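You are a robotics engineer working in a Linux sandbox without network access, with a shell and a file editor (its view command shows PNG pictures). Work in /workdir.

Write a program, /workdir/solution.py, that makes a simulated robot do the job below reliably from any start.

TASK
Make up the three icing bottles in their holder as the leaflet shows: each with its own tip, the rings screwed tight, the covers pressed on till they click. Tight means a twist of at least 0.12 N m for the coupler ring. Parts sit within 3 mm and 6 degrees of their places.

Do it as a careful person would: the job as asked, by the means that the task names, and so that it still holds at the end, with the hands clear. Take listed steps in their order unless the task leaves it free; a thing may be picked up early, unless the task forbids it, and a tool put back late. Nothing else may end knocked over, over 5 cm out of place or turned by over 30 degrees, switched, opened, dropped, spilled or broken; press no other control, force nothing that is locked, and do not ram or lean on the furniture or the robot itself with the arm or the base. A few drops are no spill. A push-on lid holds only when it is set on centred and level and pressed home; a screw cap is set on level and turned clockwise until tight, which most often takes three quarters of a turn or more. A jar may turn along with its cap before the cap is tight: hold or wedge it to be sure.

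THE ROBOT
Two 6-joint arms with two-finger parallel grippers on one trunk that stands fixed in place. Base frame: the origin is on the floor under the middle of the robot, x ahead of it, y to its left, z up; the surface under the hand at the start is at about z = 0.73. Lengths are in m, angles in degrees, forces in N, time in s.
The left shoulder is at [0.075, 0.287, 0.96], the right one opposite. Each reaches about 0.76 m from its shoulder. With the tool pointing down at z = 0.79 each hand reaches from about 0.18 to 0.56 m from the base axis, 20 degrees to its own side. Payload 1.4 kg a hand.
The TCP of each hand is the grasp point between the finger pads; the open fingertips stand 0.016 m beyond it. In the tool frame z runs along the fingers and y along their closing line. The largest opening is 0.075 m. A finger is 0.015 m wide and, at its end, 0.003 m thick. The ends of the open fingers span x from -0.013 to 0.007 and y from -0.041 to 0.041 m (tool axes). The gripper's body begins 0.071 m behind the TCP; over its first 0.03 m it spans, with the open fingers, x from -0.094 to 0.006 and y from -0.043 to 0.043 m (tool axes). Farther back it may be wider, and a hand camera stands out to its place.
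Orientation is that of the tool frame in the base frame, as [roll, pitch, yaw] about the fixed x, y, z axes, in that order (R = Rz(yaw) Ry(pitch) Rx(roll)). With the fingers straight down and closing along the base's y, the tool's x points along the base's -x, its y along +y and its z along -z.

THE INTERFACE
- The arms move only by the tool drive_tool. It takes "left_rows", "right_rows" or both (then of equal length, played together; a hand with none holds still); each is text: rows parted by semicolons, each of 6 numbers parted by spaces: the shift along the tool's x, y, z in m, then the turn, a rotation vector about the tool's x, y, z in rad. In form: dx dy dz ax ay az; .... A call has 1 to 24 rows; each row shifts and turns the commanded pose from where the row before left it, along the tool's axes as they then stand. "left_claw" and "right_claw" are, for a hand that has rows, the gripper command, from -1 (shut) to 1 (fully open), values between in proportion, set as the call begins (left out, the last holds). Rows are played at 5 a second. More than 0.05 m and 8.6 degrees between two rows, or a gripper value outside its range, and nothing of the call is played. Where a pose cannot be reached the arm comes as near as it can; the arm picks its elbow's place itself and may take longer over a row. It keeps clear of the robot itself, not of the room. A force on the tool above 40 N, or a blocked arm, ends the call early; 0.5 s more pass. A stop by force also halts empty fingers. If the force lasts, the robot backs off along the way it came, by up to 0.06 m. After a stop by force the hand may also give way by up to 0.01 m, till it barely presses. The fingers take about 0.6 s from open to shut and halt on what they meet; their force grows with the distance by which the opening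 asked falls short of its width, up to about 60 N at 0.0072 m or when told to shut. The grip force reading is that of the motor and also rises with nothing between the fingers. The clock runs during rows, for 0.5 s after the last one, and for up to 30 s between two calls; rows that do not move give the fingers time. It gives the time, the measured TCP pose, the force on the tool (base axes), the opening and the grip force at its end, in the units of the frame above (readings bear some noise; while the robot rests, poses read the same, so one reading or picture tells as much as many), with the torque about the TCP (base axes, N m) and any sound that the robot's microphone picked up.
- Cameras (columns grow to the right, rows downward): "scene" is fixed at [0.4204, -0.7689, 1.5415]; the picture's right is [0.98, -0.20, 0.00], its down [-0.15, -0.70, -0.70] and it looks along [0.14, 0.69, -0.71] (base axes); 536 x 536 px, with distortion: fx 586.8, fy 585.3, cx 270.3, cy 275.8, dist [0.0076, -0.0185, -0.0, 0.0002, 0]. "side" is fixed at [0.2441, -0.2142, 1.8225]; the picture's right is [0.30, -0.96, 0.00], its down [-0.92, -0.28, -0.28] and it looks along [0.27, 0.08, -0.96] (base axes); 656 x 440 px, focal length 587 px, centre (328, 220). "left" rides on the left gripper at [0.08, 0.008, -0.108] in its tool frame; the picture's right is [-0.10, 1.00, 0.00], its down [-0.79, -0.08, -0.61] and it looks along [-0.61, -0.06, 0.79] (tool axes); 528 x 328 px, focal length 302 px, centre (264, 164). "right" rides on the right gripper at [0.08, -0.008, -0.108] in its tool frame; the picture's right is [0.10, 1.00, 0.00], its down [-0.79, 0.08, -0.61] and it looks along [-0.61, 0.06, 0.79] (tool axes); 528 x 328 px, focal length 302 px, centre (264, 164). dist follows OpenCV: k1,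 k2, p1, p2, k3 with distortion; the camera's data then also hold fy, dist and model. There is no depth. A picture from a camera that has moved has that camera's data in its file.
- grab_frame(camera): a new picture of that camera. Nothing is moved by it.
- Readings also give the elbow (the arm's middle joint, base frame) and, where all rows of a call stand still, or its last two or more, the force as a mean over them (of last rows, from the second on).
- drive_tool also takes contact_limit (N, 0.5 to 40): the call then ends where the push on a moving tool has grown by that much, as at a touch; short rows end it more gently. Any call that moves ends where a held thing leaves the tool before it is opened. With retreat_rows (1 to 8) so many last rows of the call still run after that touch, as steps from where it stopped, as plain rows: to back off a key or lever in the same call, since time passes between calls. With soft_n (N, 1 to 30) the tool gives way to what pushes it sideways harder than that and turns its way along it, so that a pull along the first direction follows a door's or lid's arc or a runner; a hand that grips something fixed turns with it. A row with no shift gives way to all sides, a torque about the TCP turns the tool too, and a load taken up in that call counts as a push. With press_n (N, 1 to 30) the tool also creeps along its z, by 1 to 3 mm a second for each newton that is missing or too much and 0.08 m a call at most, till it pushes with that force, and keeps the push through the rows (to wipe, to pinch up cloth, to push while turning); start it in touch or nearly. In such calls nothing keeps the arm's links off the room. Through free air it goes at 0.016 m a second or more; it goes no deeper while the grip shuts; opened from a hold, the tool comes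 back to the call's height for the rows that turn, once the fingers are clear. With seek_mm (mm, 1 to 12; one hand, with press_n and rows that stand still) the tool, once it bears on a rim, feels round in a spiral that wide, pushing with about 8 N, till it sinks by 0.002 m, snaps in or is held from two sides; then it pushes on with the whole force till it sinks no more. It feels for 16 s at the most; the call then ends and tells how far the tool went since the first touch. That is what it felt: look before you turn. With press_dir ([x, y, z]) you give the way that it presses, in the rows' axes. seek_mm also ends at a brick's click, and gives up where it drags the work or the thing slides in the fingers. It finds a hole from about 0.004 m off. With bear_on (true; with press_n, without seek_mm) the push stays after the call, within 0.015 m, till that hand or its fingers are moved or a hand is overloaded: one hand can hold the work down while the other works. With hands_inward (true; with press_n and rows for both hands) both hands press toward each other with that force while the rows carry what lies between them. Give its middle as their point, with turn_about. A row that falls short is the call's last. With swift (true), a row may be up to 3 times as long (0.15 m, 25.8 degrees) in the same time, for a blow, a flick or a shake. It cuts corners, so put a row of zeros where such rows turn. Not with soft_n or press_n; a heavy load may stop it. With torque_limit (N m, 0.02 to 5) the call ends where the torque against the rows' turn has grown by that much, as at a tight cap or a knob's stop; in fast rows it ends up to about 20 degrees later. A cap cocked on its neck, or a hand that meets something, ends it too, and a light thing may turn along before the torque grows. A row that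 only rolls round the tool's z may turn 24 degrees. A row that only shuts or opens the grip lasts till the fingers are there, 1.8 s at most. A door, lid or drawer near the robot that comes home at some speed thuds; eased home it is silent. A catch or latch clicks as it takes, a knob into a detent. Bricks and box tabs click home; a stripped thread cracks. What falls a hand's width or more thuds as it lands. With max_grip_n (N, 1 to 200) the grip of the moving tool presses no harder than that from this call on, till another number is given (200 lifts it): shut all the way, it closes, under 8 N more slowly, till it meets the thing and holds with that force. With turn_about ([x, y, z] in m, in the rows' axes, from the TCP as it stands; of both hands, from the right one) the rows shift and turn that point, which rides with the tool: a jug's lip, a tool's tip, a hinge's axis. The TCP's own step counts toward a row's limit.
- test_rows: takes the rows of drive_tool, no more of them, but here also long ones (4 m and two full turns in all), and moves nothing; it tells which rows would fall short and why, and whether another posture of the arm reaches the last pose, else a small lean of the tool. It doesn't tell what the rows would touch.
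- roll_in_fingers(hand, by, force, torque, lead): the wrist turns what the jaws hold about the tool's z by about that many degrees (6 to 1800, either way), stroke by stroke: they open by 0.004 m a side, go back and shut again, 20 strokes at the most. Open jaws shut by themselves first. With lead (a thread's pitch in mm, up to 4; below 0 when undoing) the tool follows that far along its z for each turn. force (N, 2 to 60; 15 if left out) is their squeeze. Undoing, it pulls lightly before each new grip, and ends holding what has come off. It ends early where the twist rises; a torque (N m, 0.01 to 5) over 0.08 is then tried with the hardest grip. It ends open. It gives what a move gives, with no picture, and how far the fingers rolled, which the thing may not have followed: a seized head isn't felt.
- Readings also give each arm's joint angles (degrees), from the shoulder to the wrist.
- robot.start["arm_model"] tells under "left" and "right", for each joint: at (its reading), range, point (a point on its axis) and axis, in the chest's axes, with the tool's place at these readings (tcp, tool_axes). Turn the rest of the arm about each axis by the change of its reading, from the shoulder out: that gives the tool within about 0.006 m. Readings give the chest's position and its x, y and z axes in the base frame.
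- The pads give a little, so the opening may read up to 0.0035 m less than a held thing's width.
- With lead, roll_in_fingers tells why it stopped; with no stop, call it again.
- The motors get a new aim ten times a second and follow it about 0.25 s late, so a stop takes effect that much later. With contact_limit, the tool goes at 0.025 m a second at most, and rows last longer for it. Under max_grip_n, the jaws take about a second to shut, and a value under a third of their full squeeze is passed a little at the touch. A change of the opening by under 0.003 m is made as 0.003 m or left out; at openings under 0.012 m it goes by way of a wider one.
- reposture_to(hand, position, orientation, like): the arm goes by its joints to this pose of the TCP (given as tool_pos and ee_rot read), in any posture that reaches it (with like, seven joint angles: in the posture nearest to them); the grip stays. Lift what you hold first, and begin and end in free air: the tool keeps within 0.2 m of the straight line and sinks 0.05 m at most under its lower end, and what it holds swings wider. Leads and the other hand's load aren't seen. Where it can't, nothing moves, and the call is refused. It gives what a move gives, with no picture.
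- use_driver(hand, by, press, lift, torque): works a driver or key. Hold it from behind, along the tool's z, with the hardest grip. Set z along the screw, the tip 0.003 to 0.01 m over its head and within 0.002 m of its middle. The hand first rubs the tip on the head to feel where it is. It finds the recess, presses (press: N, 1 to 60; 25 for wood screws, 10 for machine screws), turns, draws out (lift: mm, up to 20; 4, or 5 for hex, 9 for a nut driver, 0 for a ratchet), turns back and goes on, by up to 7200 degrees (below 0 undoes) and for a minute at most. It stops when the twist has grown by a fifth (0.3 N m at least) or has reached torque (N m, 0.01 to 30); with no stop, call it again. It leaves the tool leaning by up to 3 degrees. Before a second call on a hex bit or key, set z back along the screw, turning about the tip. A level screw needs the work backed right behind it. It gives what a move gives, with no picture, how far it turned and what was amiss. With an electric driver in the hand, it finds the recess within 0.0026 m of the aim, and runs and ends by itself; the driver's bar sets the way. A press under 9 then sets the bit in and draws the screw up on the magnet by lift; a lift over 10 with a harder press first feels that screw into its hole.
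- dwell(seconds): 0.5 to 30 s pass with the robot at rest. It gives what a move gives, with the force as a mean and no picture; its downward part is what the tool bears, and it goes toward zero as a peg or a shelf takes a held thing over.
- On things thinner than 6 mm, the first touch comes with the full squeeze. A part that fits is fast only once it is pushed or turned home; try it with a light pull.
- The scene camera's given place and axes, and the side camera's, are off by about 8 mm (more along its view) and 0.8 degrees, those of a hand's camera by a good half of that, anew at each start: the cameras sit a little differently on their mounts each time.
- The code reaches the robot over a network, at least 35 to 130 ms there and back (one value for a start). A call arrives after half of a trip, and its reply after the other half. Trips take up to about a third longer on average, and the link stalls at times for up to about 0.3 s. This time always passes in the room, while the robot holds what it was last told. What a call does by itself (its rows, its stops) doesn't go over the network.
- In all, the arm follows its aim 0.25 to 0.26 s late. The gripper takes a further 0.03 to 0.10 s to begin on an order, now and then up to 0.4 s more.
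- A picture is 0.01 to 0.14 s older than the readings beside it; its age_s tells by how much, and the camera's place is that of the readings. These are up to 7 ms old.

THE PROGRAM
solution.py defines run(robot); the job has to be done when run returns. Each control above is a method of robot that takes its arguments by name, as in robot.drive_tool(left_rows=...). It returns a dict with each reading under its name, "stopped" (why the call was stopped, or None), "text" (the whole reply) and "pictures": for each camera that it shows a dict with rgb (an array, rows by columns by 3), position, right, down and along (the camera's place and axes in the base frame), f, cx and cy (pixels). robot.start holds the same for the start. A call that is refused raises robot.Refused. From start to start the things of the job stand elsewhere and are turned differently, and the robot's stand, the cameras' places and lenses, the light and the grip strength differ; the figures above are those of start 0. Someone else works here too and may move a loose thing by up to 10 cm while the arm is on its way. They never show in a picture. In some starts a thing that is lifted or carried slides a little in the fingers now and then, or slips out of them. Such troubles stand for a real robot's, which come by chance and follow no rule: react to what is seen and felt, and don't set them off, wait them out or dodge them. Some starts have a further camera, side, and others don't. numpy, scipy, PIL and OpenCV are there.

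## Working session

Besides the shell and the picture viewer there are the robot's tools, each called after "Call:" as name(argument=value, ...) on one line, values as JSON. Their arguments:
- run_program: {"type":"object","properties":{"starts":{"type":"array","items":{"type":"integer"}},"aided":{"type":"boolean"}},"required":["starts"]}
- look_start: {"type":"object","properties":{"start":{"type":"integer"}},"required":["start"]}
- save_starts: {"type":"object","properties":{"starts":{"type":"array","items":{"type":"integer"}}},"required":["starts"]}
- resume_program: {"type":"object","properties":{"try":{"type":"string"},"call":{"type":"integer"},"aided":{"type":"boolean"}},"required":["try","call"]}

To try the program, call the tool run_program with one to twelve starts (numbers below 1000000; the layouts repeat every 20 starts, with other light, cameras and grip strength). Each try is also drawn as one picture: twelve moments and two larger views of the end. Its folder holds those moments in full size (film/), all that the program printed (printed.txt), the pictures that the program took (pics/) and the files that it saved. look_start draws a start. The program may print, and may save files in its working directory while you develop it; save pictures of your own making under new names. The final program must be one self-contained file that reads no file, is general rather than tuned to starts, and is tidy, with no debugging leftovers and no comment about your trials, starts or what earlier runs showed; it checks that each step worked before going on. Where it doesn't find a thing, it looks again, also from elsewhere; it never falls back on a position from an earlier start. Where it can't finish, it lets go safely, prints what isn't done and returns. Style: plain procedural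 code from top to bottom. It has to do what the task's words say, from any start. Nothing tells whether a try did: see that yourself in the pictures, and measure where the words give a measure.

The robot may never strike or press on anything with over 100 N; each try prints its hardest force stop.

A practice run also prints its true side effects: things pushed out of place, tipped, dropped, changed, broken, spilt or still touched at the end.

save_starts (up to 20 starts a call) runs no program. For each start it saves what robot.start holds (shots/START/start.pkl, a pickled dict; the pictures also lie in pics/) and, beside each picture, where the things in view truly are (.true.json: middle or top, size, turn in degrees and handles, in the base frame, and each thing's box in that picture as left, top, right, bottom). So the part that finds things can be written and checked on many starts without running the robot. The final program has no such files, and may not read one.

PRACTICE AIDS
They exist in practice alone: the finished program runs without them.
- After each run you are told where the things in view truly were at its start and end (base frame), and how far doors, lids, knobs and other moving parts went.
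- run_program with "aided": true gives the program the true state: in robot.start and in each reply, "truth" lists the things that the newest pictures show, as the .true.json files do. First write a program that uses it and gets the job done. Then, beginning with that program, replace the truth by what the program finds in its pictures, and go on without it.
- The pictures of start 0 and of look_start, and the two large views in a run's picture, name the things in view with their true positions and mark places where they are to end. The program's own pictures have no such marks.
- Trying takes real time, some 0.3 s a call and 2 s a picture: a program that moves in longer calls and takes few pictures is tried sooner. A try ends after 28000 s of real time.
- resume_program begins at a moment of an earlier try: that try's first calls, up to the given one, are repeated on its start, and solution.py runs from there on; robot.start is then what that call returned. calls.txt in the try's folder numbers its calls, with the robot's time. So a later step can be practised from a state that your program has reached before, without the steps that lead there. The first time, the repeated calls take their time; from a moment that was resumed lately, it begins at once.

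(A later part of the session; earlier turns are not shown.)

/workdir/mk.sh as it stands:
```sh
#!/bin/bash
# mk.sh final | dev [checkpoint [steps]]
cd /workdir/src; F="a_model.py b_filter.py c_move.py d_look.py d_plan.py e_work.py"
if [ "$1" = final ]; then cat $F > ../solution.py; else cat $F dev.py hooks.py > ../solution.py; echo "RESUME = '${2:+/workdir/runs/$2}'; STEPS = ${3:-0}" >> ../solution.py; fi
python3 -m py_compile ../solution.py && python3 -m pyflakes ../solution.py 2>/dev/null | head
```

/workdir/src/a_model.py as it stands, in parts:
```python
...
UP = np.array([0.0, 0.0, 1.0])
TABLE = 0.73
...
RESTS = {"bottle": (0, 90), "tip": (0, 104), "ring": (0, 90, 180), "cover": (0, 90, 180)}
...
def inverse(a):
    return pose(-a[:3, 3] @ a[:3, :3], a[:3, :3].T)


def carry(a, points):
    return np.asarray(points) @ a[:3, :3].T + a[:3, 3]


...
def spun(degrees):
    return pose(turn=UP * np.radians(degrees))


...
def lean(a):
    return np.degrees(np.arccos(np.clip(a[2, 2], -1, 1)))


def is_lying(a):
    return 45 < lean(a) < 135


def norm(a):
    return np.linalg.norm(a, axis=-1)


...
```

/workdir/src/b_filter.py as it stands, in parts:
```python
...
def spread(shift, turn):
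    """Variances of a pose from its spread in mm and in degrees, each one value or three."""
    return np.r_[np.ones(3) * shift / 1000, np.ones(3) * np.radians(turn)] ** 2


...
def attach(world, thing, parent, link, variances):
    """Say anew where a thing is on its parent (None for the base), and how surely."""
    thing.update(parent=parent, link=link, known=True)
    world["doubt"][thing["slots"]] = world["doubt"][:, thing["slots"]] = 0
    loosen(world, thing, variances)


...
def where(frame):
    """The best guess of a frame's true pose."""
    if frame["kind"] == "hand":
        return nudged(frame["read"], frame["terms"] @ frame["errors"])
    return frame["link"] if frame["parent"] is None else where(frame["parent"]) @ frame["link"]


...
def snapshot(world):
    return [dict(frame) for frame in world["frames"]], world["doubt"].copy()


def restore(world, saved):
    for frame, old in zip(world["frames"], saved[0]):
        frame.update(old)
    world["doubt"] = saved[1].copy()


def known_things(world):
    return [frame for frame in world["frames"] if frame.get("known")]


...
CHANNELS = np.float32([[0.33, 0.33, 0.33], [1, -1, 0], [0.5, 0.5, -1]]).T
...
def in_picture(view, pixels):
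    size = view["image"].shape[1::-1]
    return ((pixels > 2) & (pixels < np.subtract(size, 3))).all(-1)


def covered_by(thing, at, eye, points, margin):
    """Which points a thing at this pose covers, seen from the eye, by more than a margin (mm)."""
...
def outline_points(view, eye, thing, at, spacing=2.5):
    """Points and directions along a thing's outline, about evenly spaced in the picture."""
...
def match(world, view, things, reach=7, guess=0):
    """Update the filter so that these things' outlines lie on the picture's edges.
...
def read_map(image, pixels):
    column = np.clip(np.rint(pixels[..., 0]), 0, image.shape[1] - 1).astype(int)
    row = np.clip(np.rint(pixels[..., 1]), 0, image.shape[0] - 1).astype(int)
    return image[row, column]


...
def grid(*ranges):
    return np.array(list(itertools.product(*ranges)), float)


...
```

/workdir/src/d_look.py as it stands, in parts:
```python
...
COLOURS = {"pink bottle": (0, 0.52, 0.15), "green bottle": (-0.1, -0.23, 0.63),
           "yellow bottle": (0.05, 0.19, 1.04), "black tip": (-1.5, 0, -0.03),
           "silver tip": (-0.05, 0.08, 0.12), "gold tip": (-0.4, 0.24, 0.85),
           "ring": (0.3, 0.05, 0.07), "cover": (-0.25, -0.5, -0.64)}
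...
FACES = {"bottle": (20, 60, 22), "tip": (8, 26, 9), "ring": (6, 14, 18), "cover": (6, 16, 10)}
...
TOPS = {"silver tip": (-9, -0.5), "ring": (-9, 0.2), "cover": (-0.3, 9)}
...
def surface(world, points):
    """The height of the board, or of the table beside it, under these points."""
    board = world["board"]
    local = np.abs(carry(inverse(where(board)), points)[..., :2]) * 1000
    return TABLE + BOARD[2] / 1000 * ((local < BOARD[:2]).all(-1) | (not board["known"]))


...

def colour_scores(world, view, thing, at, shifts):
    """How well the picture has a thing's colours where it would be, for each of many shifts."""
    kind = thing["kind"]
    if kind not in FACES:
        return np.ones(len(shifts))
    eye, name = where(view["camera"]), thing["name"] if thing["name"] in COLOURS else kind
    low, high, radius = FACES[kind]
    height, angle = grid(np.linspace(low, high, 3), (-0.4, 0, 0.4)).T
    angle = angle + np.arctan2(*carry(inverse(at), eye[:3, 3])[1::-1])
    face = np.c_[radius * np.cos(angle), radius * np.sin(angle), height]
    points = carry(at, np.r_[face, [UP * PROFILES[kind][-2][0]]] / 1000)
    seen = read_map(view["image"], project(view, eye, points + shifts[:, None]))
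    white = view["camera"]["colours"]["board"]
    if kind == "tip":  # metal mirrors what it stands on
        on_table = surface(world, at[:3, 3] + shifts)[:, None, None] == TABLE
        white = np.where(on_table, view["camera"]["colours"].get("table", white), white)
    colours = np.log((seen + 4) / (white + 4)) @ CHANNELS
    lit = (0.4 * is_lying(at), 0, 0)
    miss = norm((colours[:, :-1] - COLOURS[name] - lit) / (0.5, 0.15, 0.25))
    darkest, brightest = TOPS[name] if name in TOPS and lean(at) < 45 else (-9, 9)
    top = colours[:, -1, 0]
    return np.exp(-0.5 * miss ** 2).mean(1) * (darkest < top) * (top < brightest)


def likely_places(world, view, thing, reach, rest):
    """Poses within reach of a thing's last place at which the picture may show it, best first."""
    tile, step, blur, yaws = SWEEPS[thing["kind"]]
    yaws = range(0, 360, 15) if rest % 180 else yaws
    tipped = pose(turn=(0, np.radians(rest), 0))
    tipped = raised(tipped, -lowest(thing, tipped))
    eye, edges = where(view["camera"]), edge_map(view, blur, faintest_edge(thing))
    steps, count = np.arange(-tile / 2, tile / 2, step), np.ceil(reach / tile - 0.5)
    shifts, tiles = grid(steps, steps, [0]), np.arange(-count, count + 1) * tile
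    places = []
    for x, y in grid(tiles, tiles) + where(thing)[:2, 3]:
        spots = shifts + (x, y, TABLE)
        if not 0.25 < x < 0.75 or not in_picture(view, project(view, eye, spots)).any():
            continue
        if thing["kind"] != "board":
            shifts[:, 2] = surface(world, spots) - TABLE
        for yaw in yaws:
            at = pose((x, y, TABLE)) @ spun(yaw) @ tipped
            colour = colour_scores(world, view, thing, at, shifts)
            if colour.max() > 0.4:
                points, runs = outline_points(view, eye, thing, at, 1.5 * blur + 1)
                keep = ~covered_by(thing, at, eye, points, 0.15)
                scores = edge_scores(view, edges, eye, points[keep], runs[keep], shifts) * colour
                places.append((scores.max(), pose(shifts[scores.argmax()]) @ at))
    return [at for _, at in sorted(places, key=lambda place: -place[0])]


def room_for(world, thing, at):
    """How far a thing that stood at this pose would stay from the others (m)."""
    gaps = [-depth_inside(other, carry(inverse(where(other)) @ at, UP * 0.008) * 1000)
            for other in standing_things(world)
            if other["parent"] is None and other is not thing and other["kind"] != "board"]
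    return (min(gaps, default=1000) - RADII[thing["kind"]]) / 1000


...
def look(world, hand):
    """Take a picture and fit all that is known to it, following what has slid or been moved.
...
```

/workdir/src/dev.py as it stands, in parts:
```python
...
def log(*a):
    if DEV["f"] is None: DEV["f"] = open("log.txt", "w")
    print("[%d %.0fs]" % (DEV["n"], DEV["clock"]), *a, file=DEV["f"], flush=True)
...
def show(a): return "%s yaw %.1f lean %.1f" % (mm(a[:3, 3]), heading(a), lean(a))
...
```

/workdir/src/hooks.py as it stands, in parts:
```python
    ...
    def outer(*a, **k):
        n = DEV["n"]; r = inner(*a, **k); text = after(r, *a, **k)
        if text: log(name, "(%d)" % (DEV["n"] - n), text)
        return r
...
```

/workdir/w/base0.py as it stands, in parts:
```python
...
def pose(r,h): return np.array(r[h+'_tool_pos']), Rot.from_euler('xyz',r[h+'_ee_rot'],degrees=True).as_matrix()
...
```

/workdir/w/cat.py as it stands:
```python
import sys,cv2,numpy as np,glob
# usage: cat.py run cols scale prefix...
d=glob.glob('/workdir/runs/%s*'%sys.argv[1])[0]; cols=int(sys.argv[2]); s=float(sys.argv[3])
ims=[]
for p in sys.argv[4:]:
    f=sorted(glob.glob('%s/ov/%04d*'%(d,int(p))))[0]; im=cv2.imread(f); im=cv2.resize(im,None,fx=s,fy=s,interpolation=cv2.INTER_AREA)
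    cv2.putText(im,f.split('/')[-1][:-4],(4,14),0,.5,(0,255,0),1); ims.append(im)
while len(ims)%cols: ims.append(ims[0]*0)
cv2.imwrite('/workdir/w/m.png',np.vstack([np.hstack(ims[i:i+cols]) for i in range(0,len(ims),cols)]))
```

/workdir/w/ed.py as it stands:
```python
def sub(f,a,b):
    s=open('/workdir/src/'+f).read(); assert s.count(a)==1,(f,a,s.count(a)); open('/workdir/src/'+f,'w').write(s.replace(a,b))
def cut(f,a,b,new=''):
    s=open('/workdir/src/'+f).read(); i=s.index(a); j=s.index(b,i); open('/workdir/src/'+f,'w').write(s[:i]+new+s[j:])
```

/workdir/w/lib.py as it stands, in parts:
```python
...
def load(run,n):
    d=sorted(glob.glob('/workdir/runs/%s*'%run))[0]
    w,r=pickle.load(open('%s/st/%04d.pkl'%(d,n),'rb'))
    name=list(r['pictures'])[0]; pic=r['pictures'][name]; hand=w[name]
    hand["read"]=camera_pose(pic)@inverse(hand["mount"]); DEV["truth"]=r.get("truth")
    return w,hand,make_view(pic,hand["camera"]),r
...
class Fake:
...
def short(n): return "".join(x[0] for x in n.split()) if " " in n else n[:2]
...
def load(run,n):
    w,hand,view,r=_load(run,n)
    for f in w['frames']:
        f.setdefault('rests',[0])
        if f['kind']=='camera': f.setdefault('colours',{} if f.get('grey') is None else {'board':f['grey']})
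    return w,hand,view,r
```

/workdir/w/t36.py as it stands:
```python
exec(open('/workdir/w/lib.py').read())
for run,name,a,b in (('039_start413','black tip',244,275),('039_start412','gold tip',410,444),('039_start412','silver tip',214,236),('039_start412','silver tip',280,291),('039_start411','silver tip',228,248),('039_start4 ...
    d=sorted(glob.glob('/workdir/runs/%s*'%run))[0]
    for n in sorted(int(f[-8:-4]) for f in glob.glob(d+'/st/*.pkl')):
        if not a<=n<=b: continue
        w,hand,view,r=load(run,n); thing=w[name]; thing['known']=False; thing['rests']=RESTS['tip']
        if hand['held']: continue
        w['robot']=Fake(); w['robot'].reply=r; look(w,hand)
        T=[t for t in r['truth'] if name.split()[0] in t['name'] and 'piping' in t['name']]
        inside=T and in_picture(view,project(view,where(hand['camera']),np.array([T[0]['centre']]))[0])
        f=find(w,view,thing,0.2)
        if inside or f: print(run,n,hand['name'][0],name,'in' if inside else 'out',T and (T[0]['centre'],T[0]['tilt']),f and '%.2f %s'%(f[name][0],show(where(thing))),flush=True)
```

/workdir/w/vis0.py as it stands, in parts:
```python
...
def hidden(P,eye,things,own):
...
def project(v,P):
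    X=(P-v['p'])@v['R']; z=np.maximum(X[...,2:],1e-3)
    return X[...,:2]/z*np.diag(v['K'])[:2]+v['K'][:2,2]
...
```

```bash
cd /workdir; cat > w/t37.py <<'EOF'
exec(open('/workdir/w/lib.py').read())
# colour of tips wherever they are (lying/upright, board/table), relative to the board, and that of the ground
for run in sys.argv[1:]:
    d=sorted(glob.glob('/workdir/runs/%s*'%run))[0]; cnt={}
    for n in sorted(int(f[-8:-4]) for f in glob.glob(d+'/st/*.pkl')):
        w,hand,view,r=load(run,n)
        if hand['held'] or 'board' not in hand['camera']['colours']: continue
        for T in r.get('truth') or []:
            if 'piping' not in T['name'] or T['centre'][2]>0.77: continue
            if T.get('tilt',0)<45 and T['centre'][0]>0.40: continue
            name=T['name'].split()[0]+' tip'; key=(name,round(T['centre'][0],2),round(T['centre'][1],2))
            if cnt.get(key,0)>=3: continue
            thing=w[name]
            if w['left']['held'] is thing or w['right']['held'] is thing: continue
            w2=w; w['robot']=Fake(); w['robot'].reply=r; thing['known']=False; look(w,hand)
            c=carry(where(w['holder']),(T['centre'][0]-.532,T['centre'][1]-.035,T['centre'][2]-.738))
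            eye=where(hand['camera'])
            if not in_picture(view,project(view,eye,c[None]))[0]: continue
            lying=T['tilt']>45; best=(0,None); first=snapshot(w)
            for yaw in (range(0,360,15) if lying else [0]):
                at=spun(yaw)@pose(turn=(0,np.radians(104*lying),0)); at=pose(c-carry(at,UP*.021))@at
                attach(w,thing,None,at,spread((2,2,.3),(.05,.05,8*lying))); f=match(w,view,[thing])
                if f and f[name][0]>best[0]: best=(f[name][0],snapshot(w))
                restore(w,first)
            if not best[1]: continue
            restore(w,best[1]); at=where(thing); eye=where(hand['camera']); low, high, radius = FACES['tip']
            height, angle = grid(np.linspace(low, high, 3), (-0.4, 0, 0.4)).T
            angle = angle + np.arctan2(*carry(inverse(at), eye[:3, 3])[1::-1])
            pts=carry(at,np.c_[radius * np.cos(angle), radius * np.sin(angle), height]/1000)
            L=lambda v: np.log((v+4)/(hand['camera']['colours']['board']+4))@CHANNELS
            col=L(read_map(view['image'],project(view,eye,pts))); R=lambda v:np.round(np.array(v,float),2).tolist()
            print(run,n,hand['name'][0],name,T['centre'],'lying' if lying else 'up','share %.2f'%best[0],'col %.2f'%colour_scores(w,view,thing,at,np.zeros((1,3)))[0],'diff',R(np.median(col,0)-COLOURS[name]),'sd',R(col.std(0)),'wood',R(L(hand['camera']['colours'].get('table',hand['camera']['colours']['board']))),flush=True)
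            cnt[key]=cnt.get(key,0)+1
EOF
(timeout 560 python3 w/t37.py 039_start410 039_start411 > w/o1.txt 2>&1 &) ; timeout 560 python3 w/t37.py 039_start412 039_start413 > w/o2.txt 2>&1; sleep 5; cat w/o1.txt w/o2.txt
```

```text
039_start410 184 r black tip [0.467, -0.143, 0.747] lying share 0.94 col 0.51 diff [1.04, 0.02, -0.0] sd [0.36, 0.02, 0.04] wood [0.0, 0.0, 0.0]
039_start410 188 r black tip [0.467, -0.143, 0.747] lying share 0.94 col 0.53 diff [1.03, 0.02, 0.02] sd [0.39, 0.02, 0.02] wood [0.0, 0.0, 0.0]
039_start410 190 r black tip [0.467, -0.143, 0.747] lying share 0.91 col 0.51 diff [1.13, 0.02, -0.0] sd [0.42, 0.02, 0.05] wood [0.22, 0.18, 0.39]
039_start410 238 r black tip [0.322, -0.155, 0.751] up share 0.79 col 0.88 diff [0.28, 0.21, 0.47] sd [0.08, 0.02, 0.05] wood [0.25, 0.18, 0.38]
039_start410 242 r black tip [0.322, -0.155, 0.751] up share 0.86 col 0.90 diff [0.3, 0.22, 0.43] sd [0.05, 0.03, 0.03] wood [0.34, 0.18, 0.37]
039_start410 255 l black tip [0.322, -0.155, 0.751] up share 0.91 col 0.95 diff [0.21, 0.2, 0.4] sd [0.05, 0.02, 0.04] wood [0.21, 0.18, 0.37]
039_start411 238 r silver tip [0.408, -0.173, 0.747] lying share 0.79 col 0.87 diff [0.5, -0.04, -0.07] sd [0.09, 0.0, 0.01] wood [0.0, 0.0, 0.0]
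039_start411 246 r silver tip [0.408, -0.173, 0.747] lying share 0.84 col 0.67 diff [0.79, -0.04, -0.09] sd [0.13, 0.01, 0.02] wood [0.33, 0.2, 0.39]
039_start411 248 l silver tip [0.408, -0.173, 0.747] lying share 0.61 col 0.65 diff [0.01, 0.02, 0.05] sd [0.18, 0.05, 0.11] wood [0.28, 0.16, 0.32]
039_start411 299 r silver tip [0.327, -0.155, 0.751] up share 0.78 col 0.69 diff [0.1, 0.11, 0.26] sd [0.04, 0.01, 0.01] wood [0.31, 0.2, 0.38]
039_start411 301 l silver tip [0.327, -0.155, 0.751] up share 0.90 col 0.39 diff [-0.07, 0.05, 0.12] sd [0.04, 0.02, 0.04] wood [0.26, 0.18, 0.33]
039_start411 306 l silver tip [0.327, -0.155, 0.751] up share 0.76 col 0.60 diff [0.16, 0.11, 0.25] sd [0.03, 0.01, 0.02] wood [0.42, 0.21, 0.39]
039_start412 234 r silver tip [0.37, -0.115, 0.739] lying share 0.75 col 0.06 diff [0.67, -0.05, -0.1] sd [0.33, 0.04, 0.08] wood [0.24, 0.2, 0.39]
039_start412 236 l silver tip [0.37, -0.115, 0.739] lying share 0.88 col 0.20 diff [-0.03, 0.05, 0.1] sd [0.05, 0.03, 0.05] wood [0.21, 0.18, 0.35]
039_start412 241 r silver tip [0.37, -0.115, 0.739] lying share 0.79 col 0.05 diff [0.3, -0.04, -0.08] sd [0.31, 0.02, 0.04] wood [0.21, 0.19, 0.36]
039_start412 289 r silver tip [0.32, -0.156, 0.751] up share 0.75 col 0.63 diff [-0.0, 0.11, 0.26] sd [0.04, 0.01, 0.03] wood [0.25, 0.2, 0.38]
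039_start412 291 l silver tip [0.32, -0.156, 0.751] up share 0.93 col 0.43 diff [-0.11, 0.03, 0.13] sd [0.04, 0.02, 0.04] wood [0.17, 0.16, 0.34]
039_start412 296 l silver tip [0.32, -0.156, 0.751] up share 0.77 col 0.64 diff [-0.06, 0.1, 0.22] sd [0.04, 0.01, 0.02] wood [0.17, 0.2, 0.37]
039_start412 361 r gold tip [0.545, -0.178, 0.747] lying share 0.78 col 0.68 diff [0.67, -0.02, 0.03] sd [0.28, 0.03, 0.14] wood [0.0, 0.0, 0.0]
039_start412 363 l gold tip [0.545, -0.178, 0.747] lying share 0.75 col 0.62 diff [0.07, -0.01, 0.06] sd [0.43, 0.02, 0.08] wood [0.29, 0.17, 0.36]
039_start412 368 r gold tip [0.545, -0.178, 0.747] lying share 0.83 col 0.63 diff [0.01, 0.03, 0.12] sd [0.14, 0.01, 0.04] wood [0.25, 0.17, 0.33]
039_start412 417 r gold tip [0.32, -0.152, 0.751] up share 0.74 col 0.84 diff [-0.01, 0.16, 0.42] sd [0.03, 0.01, 0.03] wood [0.24, 0.19, 0.39]
039_start412 421 r gold tip [0.32, -0.152, 0.751] up share 0.79 col 0.75 diff [0.03, 0.17, 0.51] sd [0.05, 0.01, 0.05] wood [0.3, 0.19, 0.38]
039_start412 434 l gold tip [0.32, -0.152, 0.751] up share 0.79 col 0.79 diff [-0.04, 0.17, 0.49] sd [0.05, 0.01, 0.07] wood [0.19, 0.2, 0.38]
039_start413 197 r black tip [0.546, -0.163, 0.747] lying share 0.86 col 0.69 diff [0.8, 0.03, 0.03] sd [0.3, 0.01, 0.02] wood [0.0, 0.0, 0.0]
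039_start413 199 l black tip [0.546, -0.163, 0.747] lying share 0.82 col 0.51 diff [1.06, 0.02, 0.06] sd [0.44, 0.02, 0.04] wood [0.33, 0.18, 0.35]
039_start413 204 r black tip [0.546, -0.163, 0.747] lying share 0.73 col 0.76 diff [0.4, 0.04, 0.04] sd [0.39, 0.02, 0.05] wood [0.34, 0.18, 0.33]
039_start413 248 r black tip [0.32, -0.152, 0.751] up share 0.76 col 0.79 diff [0.37, 0.25, 0.54] sd [0.06, 0.02, 0.05] wood [0.34, 0.21, 0.4]
039_start413 252 r black tip [0.32, -0.152, 0.751] up share 0.81 col 0.88 diff [0.29, 0.23, 0.48] sd [0.05, 0.03, 0.02] wood [0.43, 0.21, 0.39]
039_start413 265 l black tip [0.32, -0.152, 0.751] up share 0.85 col 0.96 diff [0.2, 0.21, 0.42] sd [0.07, 0.02, 0.03] wood [0.22, 0.2, 0.39]
```

```bash
cd /workdir; cat > /tmp/e.py <<'EOF'
exec(open('/workdir/w/ed.py').read())
s=open('/workdir/src/d_look.py').read()
a=s.index('    white = view["camera"]["colours"]["board"]\n    if kind == "tip":')
b=s.index('def likely_places')
s=s[:a]+'''    backgrounds = view["camera"]["colours"]
    casts = np.outer((0, 0.8) if is_lying(at) else (0,), (1, 0, 0))  # a flank turned up is lit
    if kind == "tip" and lean(at) < 45 and surface(world, at[:3, 3] + shifts).min() == TABLE:
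        table = backgrounds.get("table", backgrounds["board"])  # metal mirrors what it stands on
        casts = np.outer((0, 0.5, 1), log_colour(table, backgrounds["board"]))
    colours = log_colour(seen, backgrounds["board"]) - casts[:, None, None]
    miss = norm((colours[:, :, :-1] - COLOURS[name]) / (0.5, 0.15, 0.25))
    darkest, brightest = TOPS[name] if name in TOPS and lean(at) < 45 else (-9, 9)
    top = colours[:, :, -1, 0]
    return (np.exp(-0.5 * miss ** 2).mean(2) * (darkest < top) * (top < brightest)).max(0)


'''+s[b:]
s=s.replace('''def colour_scores(''','''def log_colour(colour, white):
    return np.log((colour + 4) / (white + 4)) @ CHANNELS


def colour_scores(''')
open('/workdir/src/d_look.py','w').write(s)
EOF
python3 /tmp/e.py; ./mk.sh final
sed -e "s/for run,name,a,b in (.*/for run,name,a,b in eval(sys.argv[1]):/" w/t36.py > w/t38.py
(timeout 560 python3 w/t38.py "[('039_start413','black tip',244,275),('039_start412','gold tip',410,444),('039_start410','black tip',181,194)]" > w/o1.txt 2>&1 &) ; timeout 560 python3 w/t38.py "[('039_start412','silver tip',214,236),('039_start412','silver tip',280,291),('039_start411','silver tip',228,248)]" > w/o2.txt 2>&1; sleep 30; cat w/o1.txt w/o2.txt
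```

```text
039_start413 248 r black tip in ([0.32, -0.152, 0.751], 0) 0.76 [ 319.  -147.9  730. ] yaw 0.0 lean 0.0
039_start413 252 r black tip in ([0.32, -0.152, 0.751], 0) 0.81 [ 318.6 -147.5  730. ] yaw 0.0 lean 0.0
039_start413 265 l black tip in ([0.32, -0.152, 0.751], 0) 0.84 [ 318.7 -148.5  730. ] yaw 0.0 lean 0.0
039_start413 269 l black tip in ([0.32, -0.152, 0.751], 0) 0.86 [ 318.5 -148.2  730. ] yaw -0.0 lean 0.0
039_start412 417 r gold tip in ([0.32, -0.152, 0.751], 0) 0.73 [ 322.4 -150.9  730. ] yaw -0.0 lean 0.0
039_start412 421 r gold tip in ([0.32, -0.152, 0.751], 0) 0.79 [ 322.2 -150.3  730. ] yaw -0.0 lean 0.0
039_start412 434 l gold tip in ([0.32, -0.152, 0.751], 0) 0.78 [ 322.4 -151.2  730. ] yaw 0.0 lean 0.0
039_start412 438 l gold tip in ([0.32, -0.152, 0.751], 0) 0.81 [ 322.2 -150.9  730. ] yaw 0.0 lean 0.0
039_start410 184 r black tip in ([0.467, -0.143, 0.747], 104) {}
039_start410 188 r black tip in ([0.467, -0.143, 0.747], 104) {}
039_start410 190 r black tip in ([0.467, -0.143, 0.747], 104) {}
039_start410 192 r black tip in ([0.467, -0.143, 0.747], 104) 0.92 [ 487.3 -140.5  752. ] yaw -171.4 lean 104.0
039_start410 194 l black tip in ([0.467, -0.143, 0.747], 104) 0.75 [ 487.3 -141.   752. ] yaw -172.7 lean 104.0
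039_start412 234 r silver tip in ([0.37, -0.115, 0.739], 103) {}
039_start412 236 l silver tip in ([0.37, -0.115, 0.739], 103) 0.88 [368.2 -92.4 744. ] yaw -76.1 lean 104.0
039_start412 289 r silver tip in ([0.32, -0.156, 0.751], 0) 0.74 [ 321.8 -155.3  730. ] yaw -0.0 lean 0.0
039_start412 291 l silver tip in ([0.32, -0.156, 0.751], 0) 0.90 [ 321.6 -158.   730. ] yaw 0.0 lean 0.0
039_start411 238 r silver tip in ([0.408, -0.173, 0.747], 103) 0.77 [ 422.9 -165.2  752. ] yaw -156.1 lean 104.0
039_start411 243 l silver tip out ([0.408, -0.173, 0.747], 103) 0.60 [ 604.6 -275.8  752. ] yaw 54.3 lean 104.0
039_start411 246 r silver tip in ([0.408, -0.173, 0.747], 103) 0.84 [ 422.1 -165.8  752. ] yaw -158.0 lean 104.0
039_start411 248 l silver tip in ([0.408, -0.173, 0.747], 103) 0.63 [ 422.9 -165.9  752. ] yaw -157.3 lean 104.0
```

```bash
cd /workdir; cat > w/t39.py <<'EOF'
exec(open('/workdir/w/lib.py').read())
for run,name,n in (('039_start410','black tip',184),('039_start410','black tip',190),('039_start412','silver tip',234)):
    w,hand,view,r=load(run,n); thing=w[name]; thing['known']=False; thing['rests']=RESTS['tip']
    w['robot']=Fake(); w['robot'].reply=r; look(w,hand)
    print(run,n,'last',show(where(thing)))
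    eye=where(hand['camera'])
    for at in likely_places(w,view,thing,0.2,104)[:8]:
        first=snapshot(w)
        room=room_for(w,thing,at); hid=hidden(w,eye,carry(at,[UP*.02])).any()
        attach(w, thing, None, at, spread((40, 40, 0.1), (0.05, 0.05, 10))); f=match(w,view,[thing],2.5)
        print('  ',show(at),'room %.3f'%room,hid,f,len(outline_points(view, eye, thing, at)[0]),colour_scores(w,view,thing,where(thing),np.zeros((1,3))))
        restore(w,first)
EOF
python3 w/t39.py; python3 w/cat.py 039_start410 2 0.8 184 190
```

```text
039_start410 184 last [ 515.9 -153.1  824. ] yaw 0.1 lean 0.6
   [ 486.3 -139.5  752. ] yaw -165.0 lean 104.0 room 0.009 True {'black tip': (np.float64(0.9287528009457282), 41)} 86 [0.7]
   [ 487.9 -141.1  752. ] yaw 180.0 lean 104.0 room 0.010 False {'black tip': (np.float64(0.9254127659127604), 40)} 85 [0.7]
   [ 662.3 -243.5  744. ] yaw 165.0 lean 104.0 room 0.030 True {} 56 [0.7]
   [ 486.3 -150.7  752. ] yaw 165.0 lean 104.0 room 0.007 True {'black tip': (np.float64(0.367538400316207), 46)} 85 [0.8]
   [ 486.3 -133.1  752. ] yaw -165.0 lean 104.0 room 0.011 False {'black tip': (np.float64(0.4648786054194141), 41)} 86 [0.7]
   [ 476.7 -136.3  752. ] yaw -60.0 lean 104.0 room 0.010 False {'black tip': (np.float64(0.47000366378834607), 80)} 100 [0.7]
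   [ 483.1 -133.1  752. ] yaw -150.0 lean 104.0 room 0.008 False {'black tip': (np.float64(0.46776730926846644), 36)} 86 [0.7]
   [ 654.3 -241.9  744. ] yaw 165.0 lean 104.0 room 0.022 True {} 57 [0.7]
039_start410 190 last [ 515.9 -153.1  824. ] yaw 0.1 lean 0.6
   [ 487.9 -142.7  752. ] yaw 180.0 lean 104.0 room 0.010 False {'black tip': (np.float64(0.9038080011818953), 33)} 73 [0.7]
   [ 487.9 -139.5  752. ] yaw -165.0 lean 104.0 room 0.011 False {'black tip': (np.float64(0.909816772860303), 34)} 73 [0.6]
   [ 484.7 -152.3  752. ] yaw 165.0 lean 104.0 room 0.006 True {'black tip': (np.float64(0.4235811763632529), 37)} 74 [0.8]
   [ 667.1 -129.9  744. ] yaw 180.0 lean 104.0 room 0.042 True {} 49 [0.7]
   [ 467.1 -150.7  752. ] yaw 90.0 lean 104.0 room -0.003 False {'black tip': (np.float64(0.3200923906312934), 42)} 86 [0.8]
   [ 487.9 -137.9  752. ] yaw -150.0 lean 104.0 room 0.011 False {'black tip': (np.float64(0.6621535859819233), 30)} 72 [0.8]
   [617.5  65.3 752. ] yaw -150.0 lean 104.0 room 0.022 True {} 49 [0.6]
   [614.3  63.7 752. ] yaw -150.0 lean 104.0 room 0.018 True {} 50 [0.6]
039_start412 234 last [744.5 -49.4 744. ] yaw -102.6 lean 104.0
   [623.7  -0.6 752. ] yaw -75.0 lean 104.0 room 0.036 True {} 57 [0.9]
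   [628.5  -2.2 752. ] yaw -90.0 lean 104.0 room 0.039 True {} 46 [0.9]
   [676.5  10.6 744. ] yaw -75.0 lean 104.0 room 0.089 True {} 53 [0.8]
   [540.5 -16.6 752. ] yaw -75.0 lean 104.0 room -0.012 True {} 63 [0.9]
   [ 700.5 -163.8  744. ] yaw 90.0 lean 104.0 room 0.077 True {} 43 [0.8]
   [676.5   9.  744. ] yaw -75.0 lean 104.0 room 0.089 True {} 54 [0.8]
   [602.9 -74.2 752. ] yaw 165.0 lean 104.0 room 0.006 True {} 53 [0.9]
   [532.5 117.8 752. ] yaw -120.0 lean 104.0 room -0.010 True {} 58 [0.8]
```

View /workdir/w/m.png

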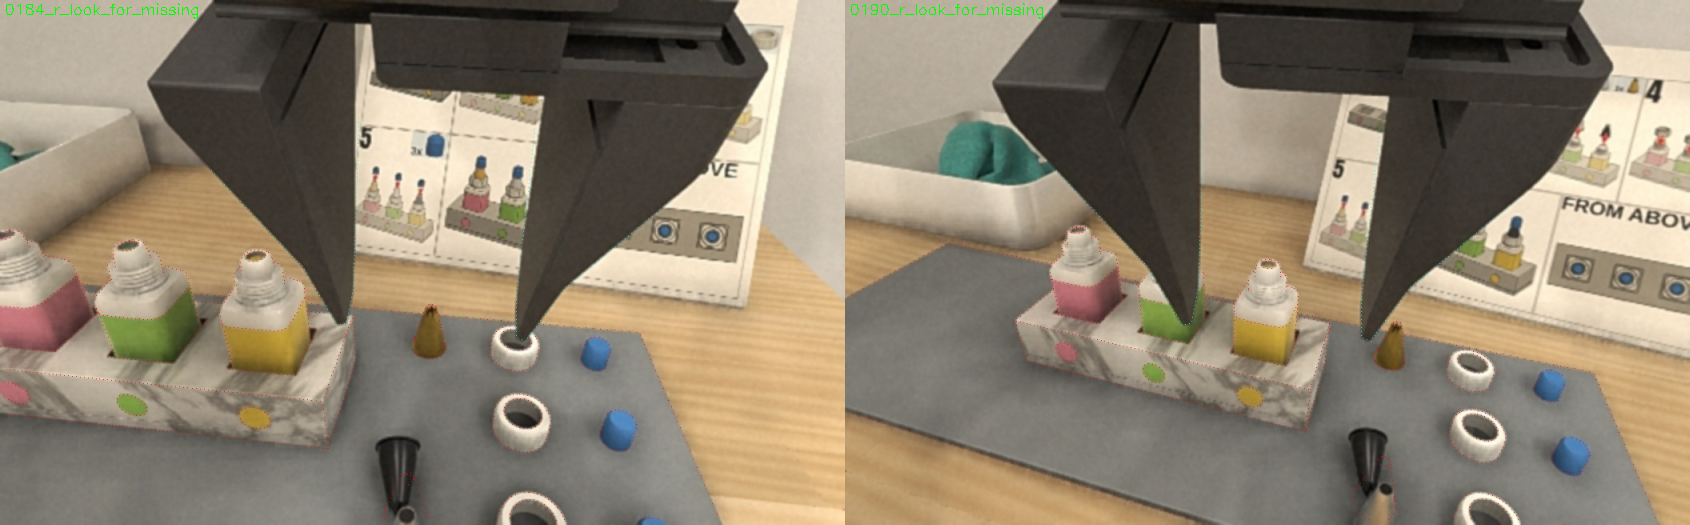

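```bash
cd /workdir; cat > w/t40.py <<'EOF'
exec(open('/workdir/w/lib.py').read())
for run,n in (('039_start410',190),('039_start410',192),('039_start410',194),('039_start412',236)):
    w,hand,view,r=load(run,n); eye=where(hand['camera'])
    out=[]
    for t in known_things(w):
        p=outline_points(view,eye,t,where(t))[0]
        if len(p): out.append('%s %.2f'%(short(t['name']),np.mean(~covered_by(t,where(t),eye,p,.15))))
    print(run,n,*out)
EOF
python3 w/t40.py
```

```text
039_start410 190 ho 0.84 bo 1.00 r1 0.98 r2 1.00 r3 1.00 c1 1.00 c2 1.00 c3 1.00 yb 0.75 gb 0.77 st 0.71 pb 0.76 gt 0.73
039_start410 192 ho 0.84 bo 1.00 r1 0.98 r2 1.00 r3 1.00 c1 1.00 c2 1.00 c3 1.00 yb 0.75 gb 0.75 st 0.73 pb 0.73 gt 0.71
039_start410 194 ho 0.76 bo 1.00 r1 0.98 r2 0.99 r3 0.97 c1 1.00 c2 1.00 c3 1.00 yb 0.73 bt 0.71 gb 0.71 st 0.73 pb 0.69 gt 0.73
039_start412 236 ho 0.84 bo 1.00 r1 0.96 r2 0.96 r3 0.96 c1 1.00 c2 1.00 c3 1.00 yb 0.88 bt 0.92 gb 0.87 st 0.95 pb 0.87 gt 0.72
```

```bash
cd /workdir; ./mk.sh final; awk 'length>100' solution.py | wc -l; wc -l solution.py; tail -3 solution.py
```

```text
0
1550 solution.py
            park(world)
        except (Trouble, robot.Refused) as trouble:
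            print("The hands are not clear:", trouble)
```

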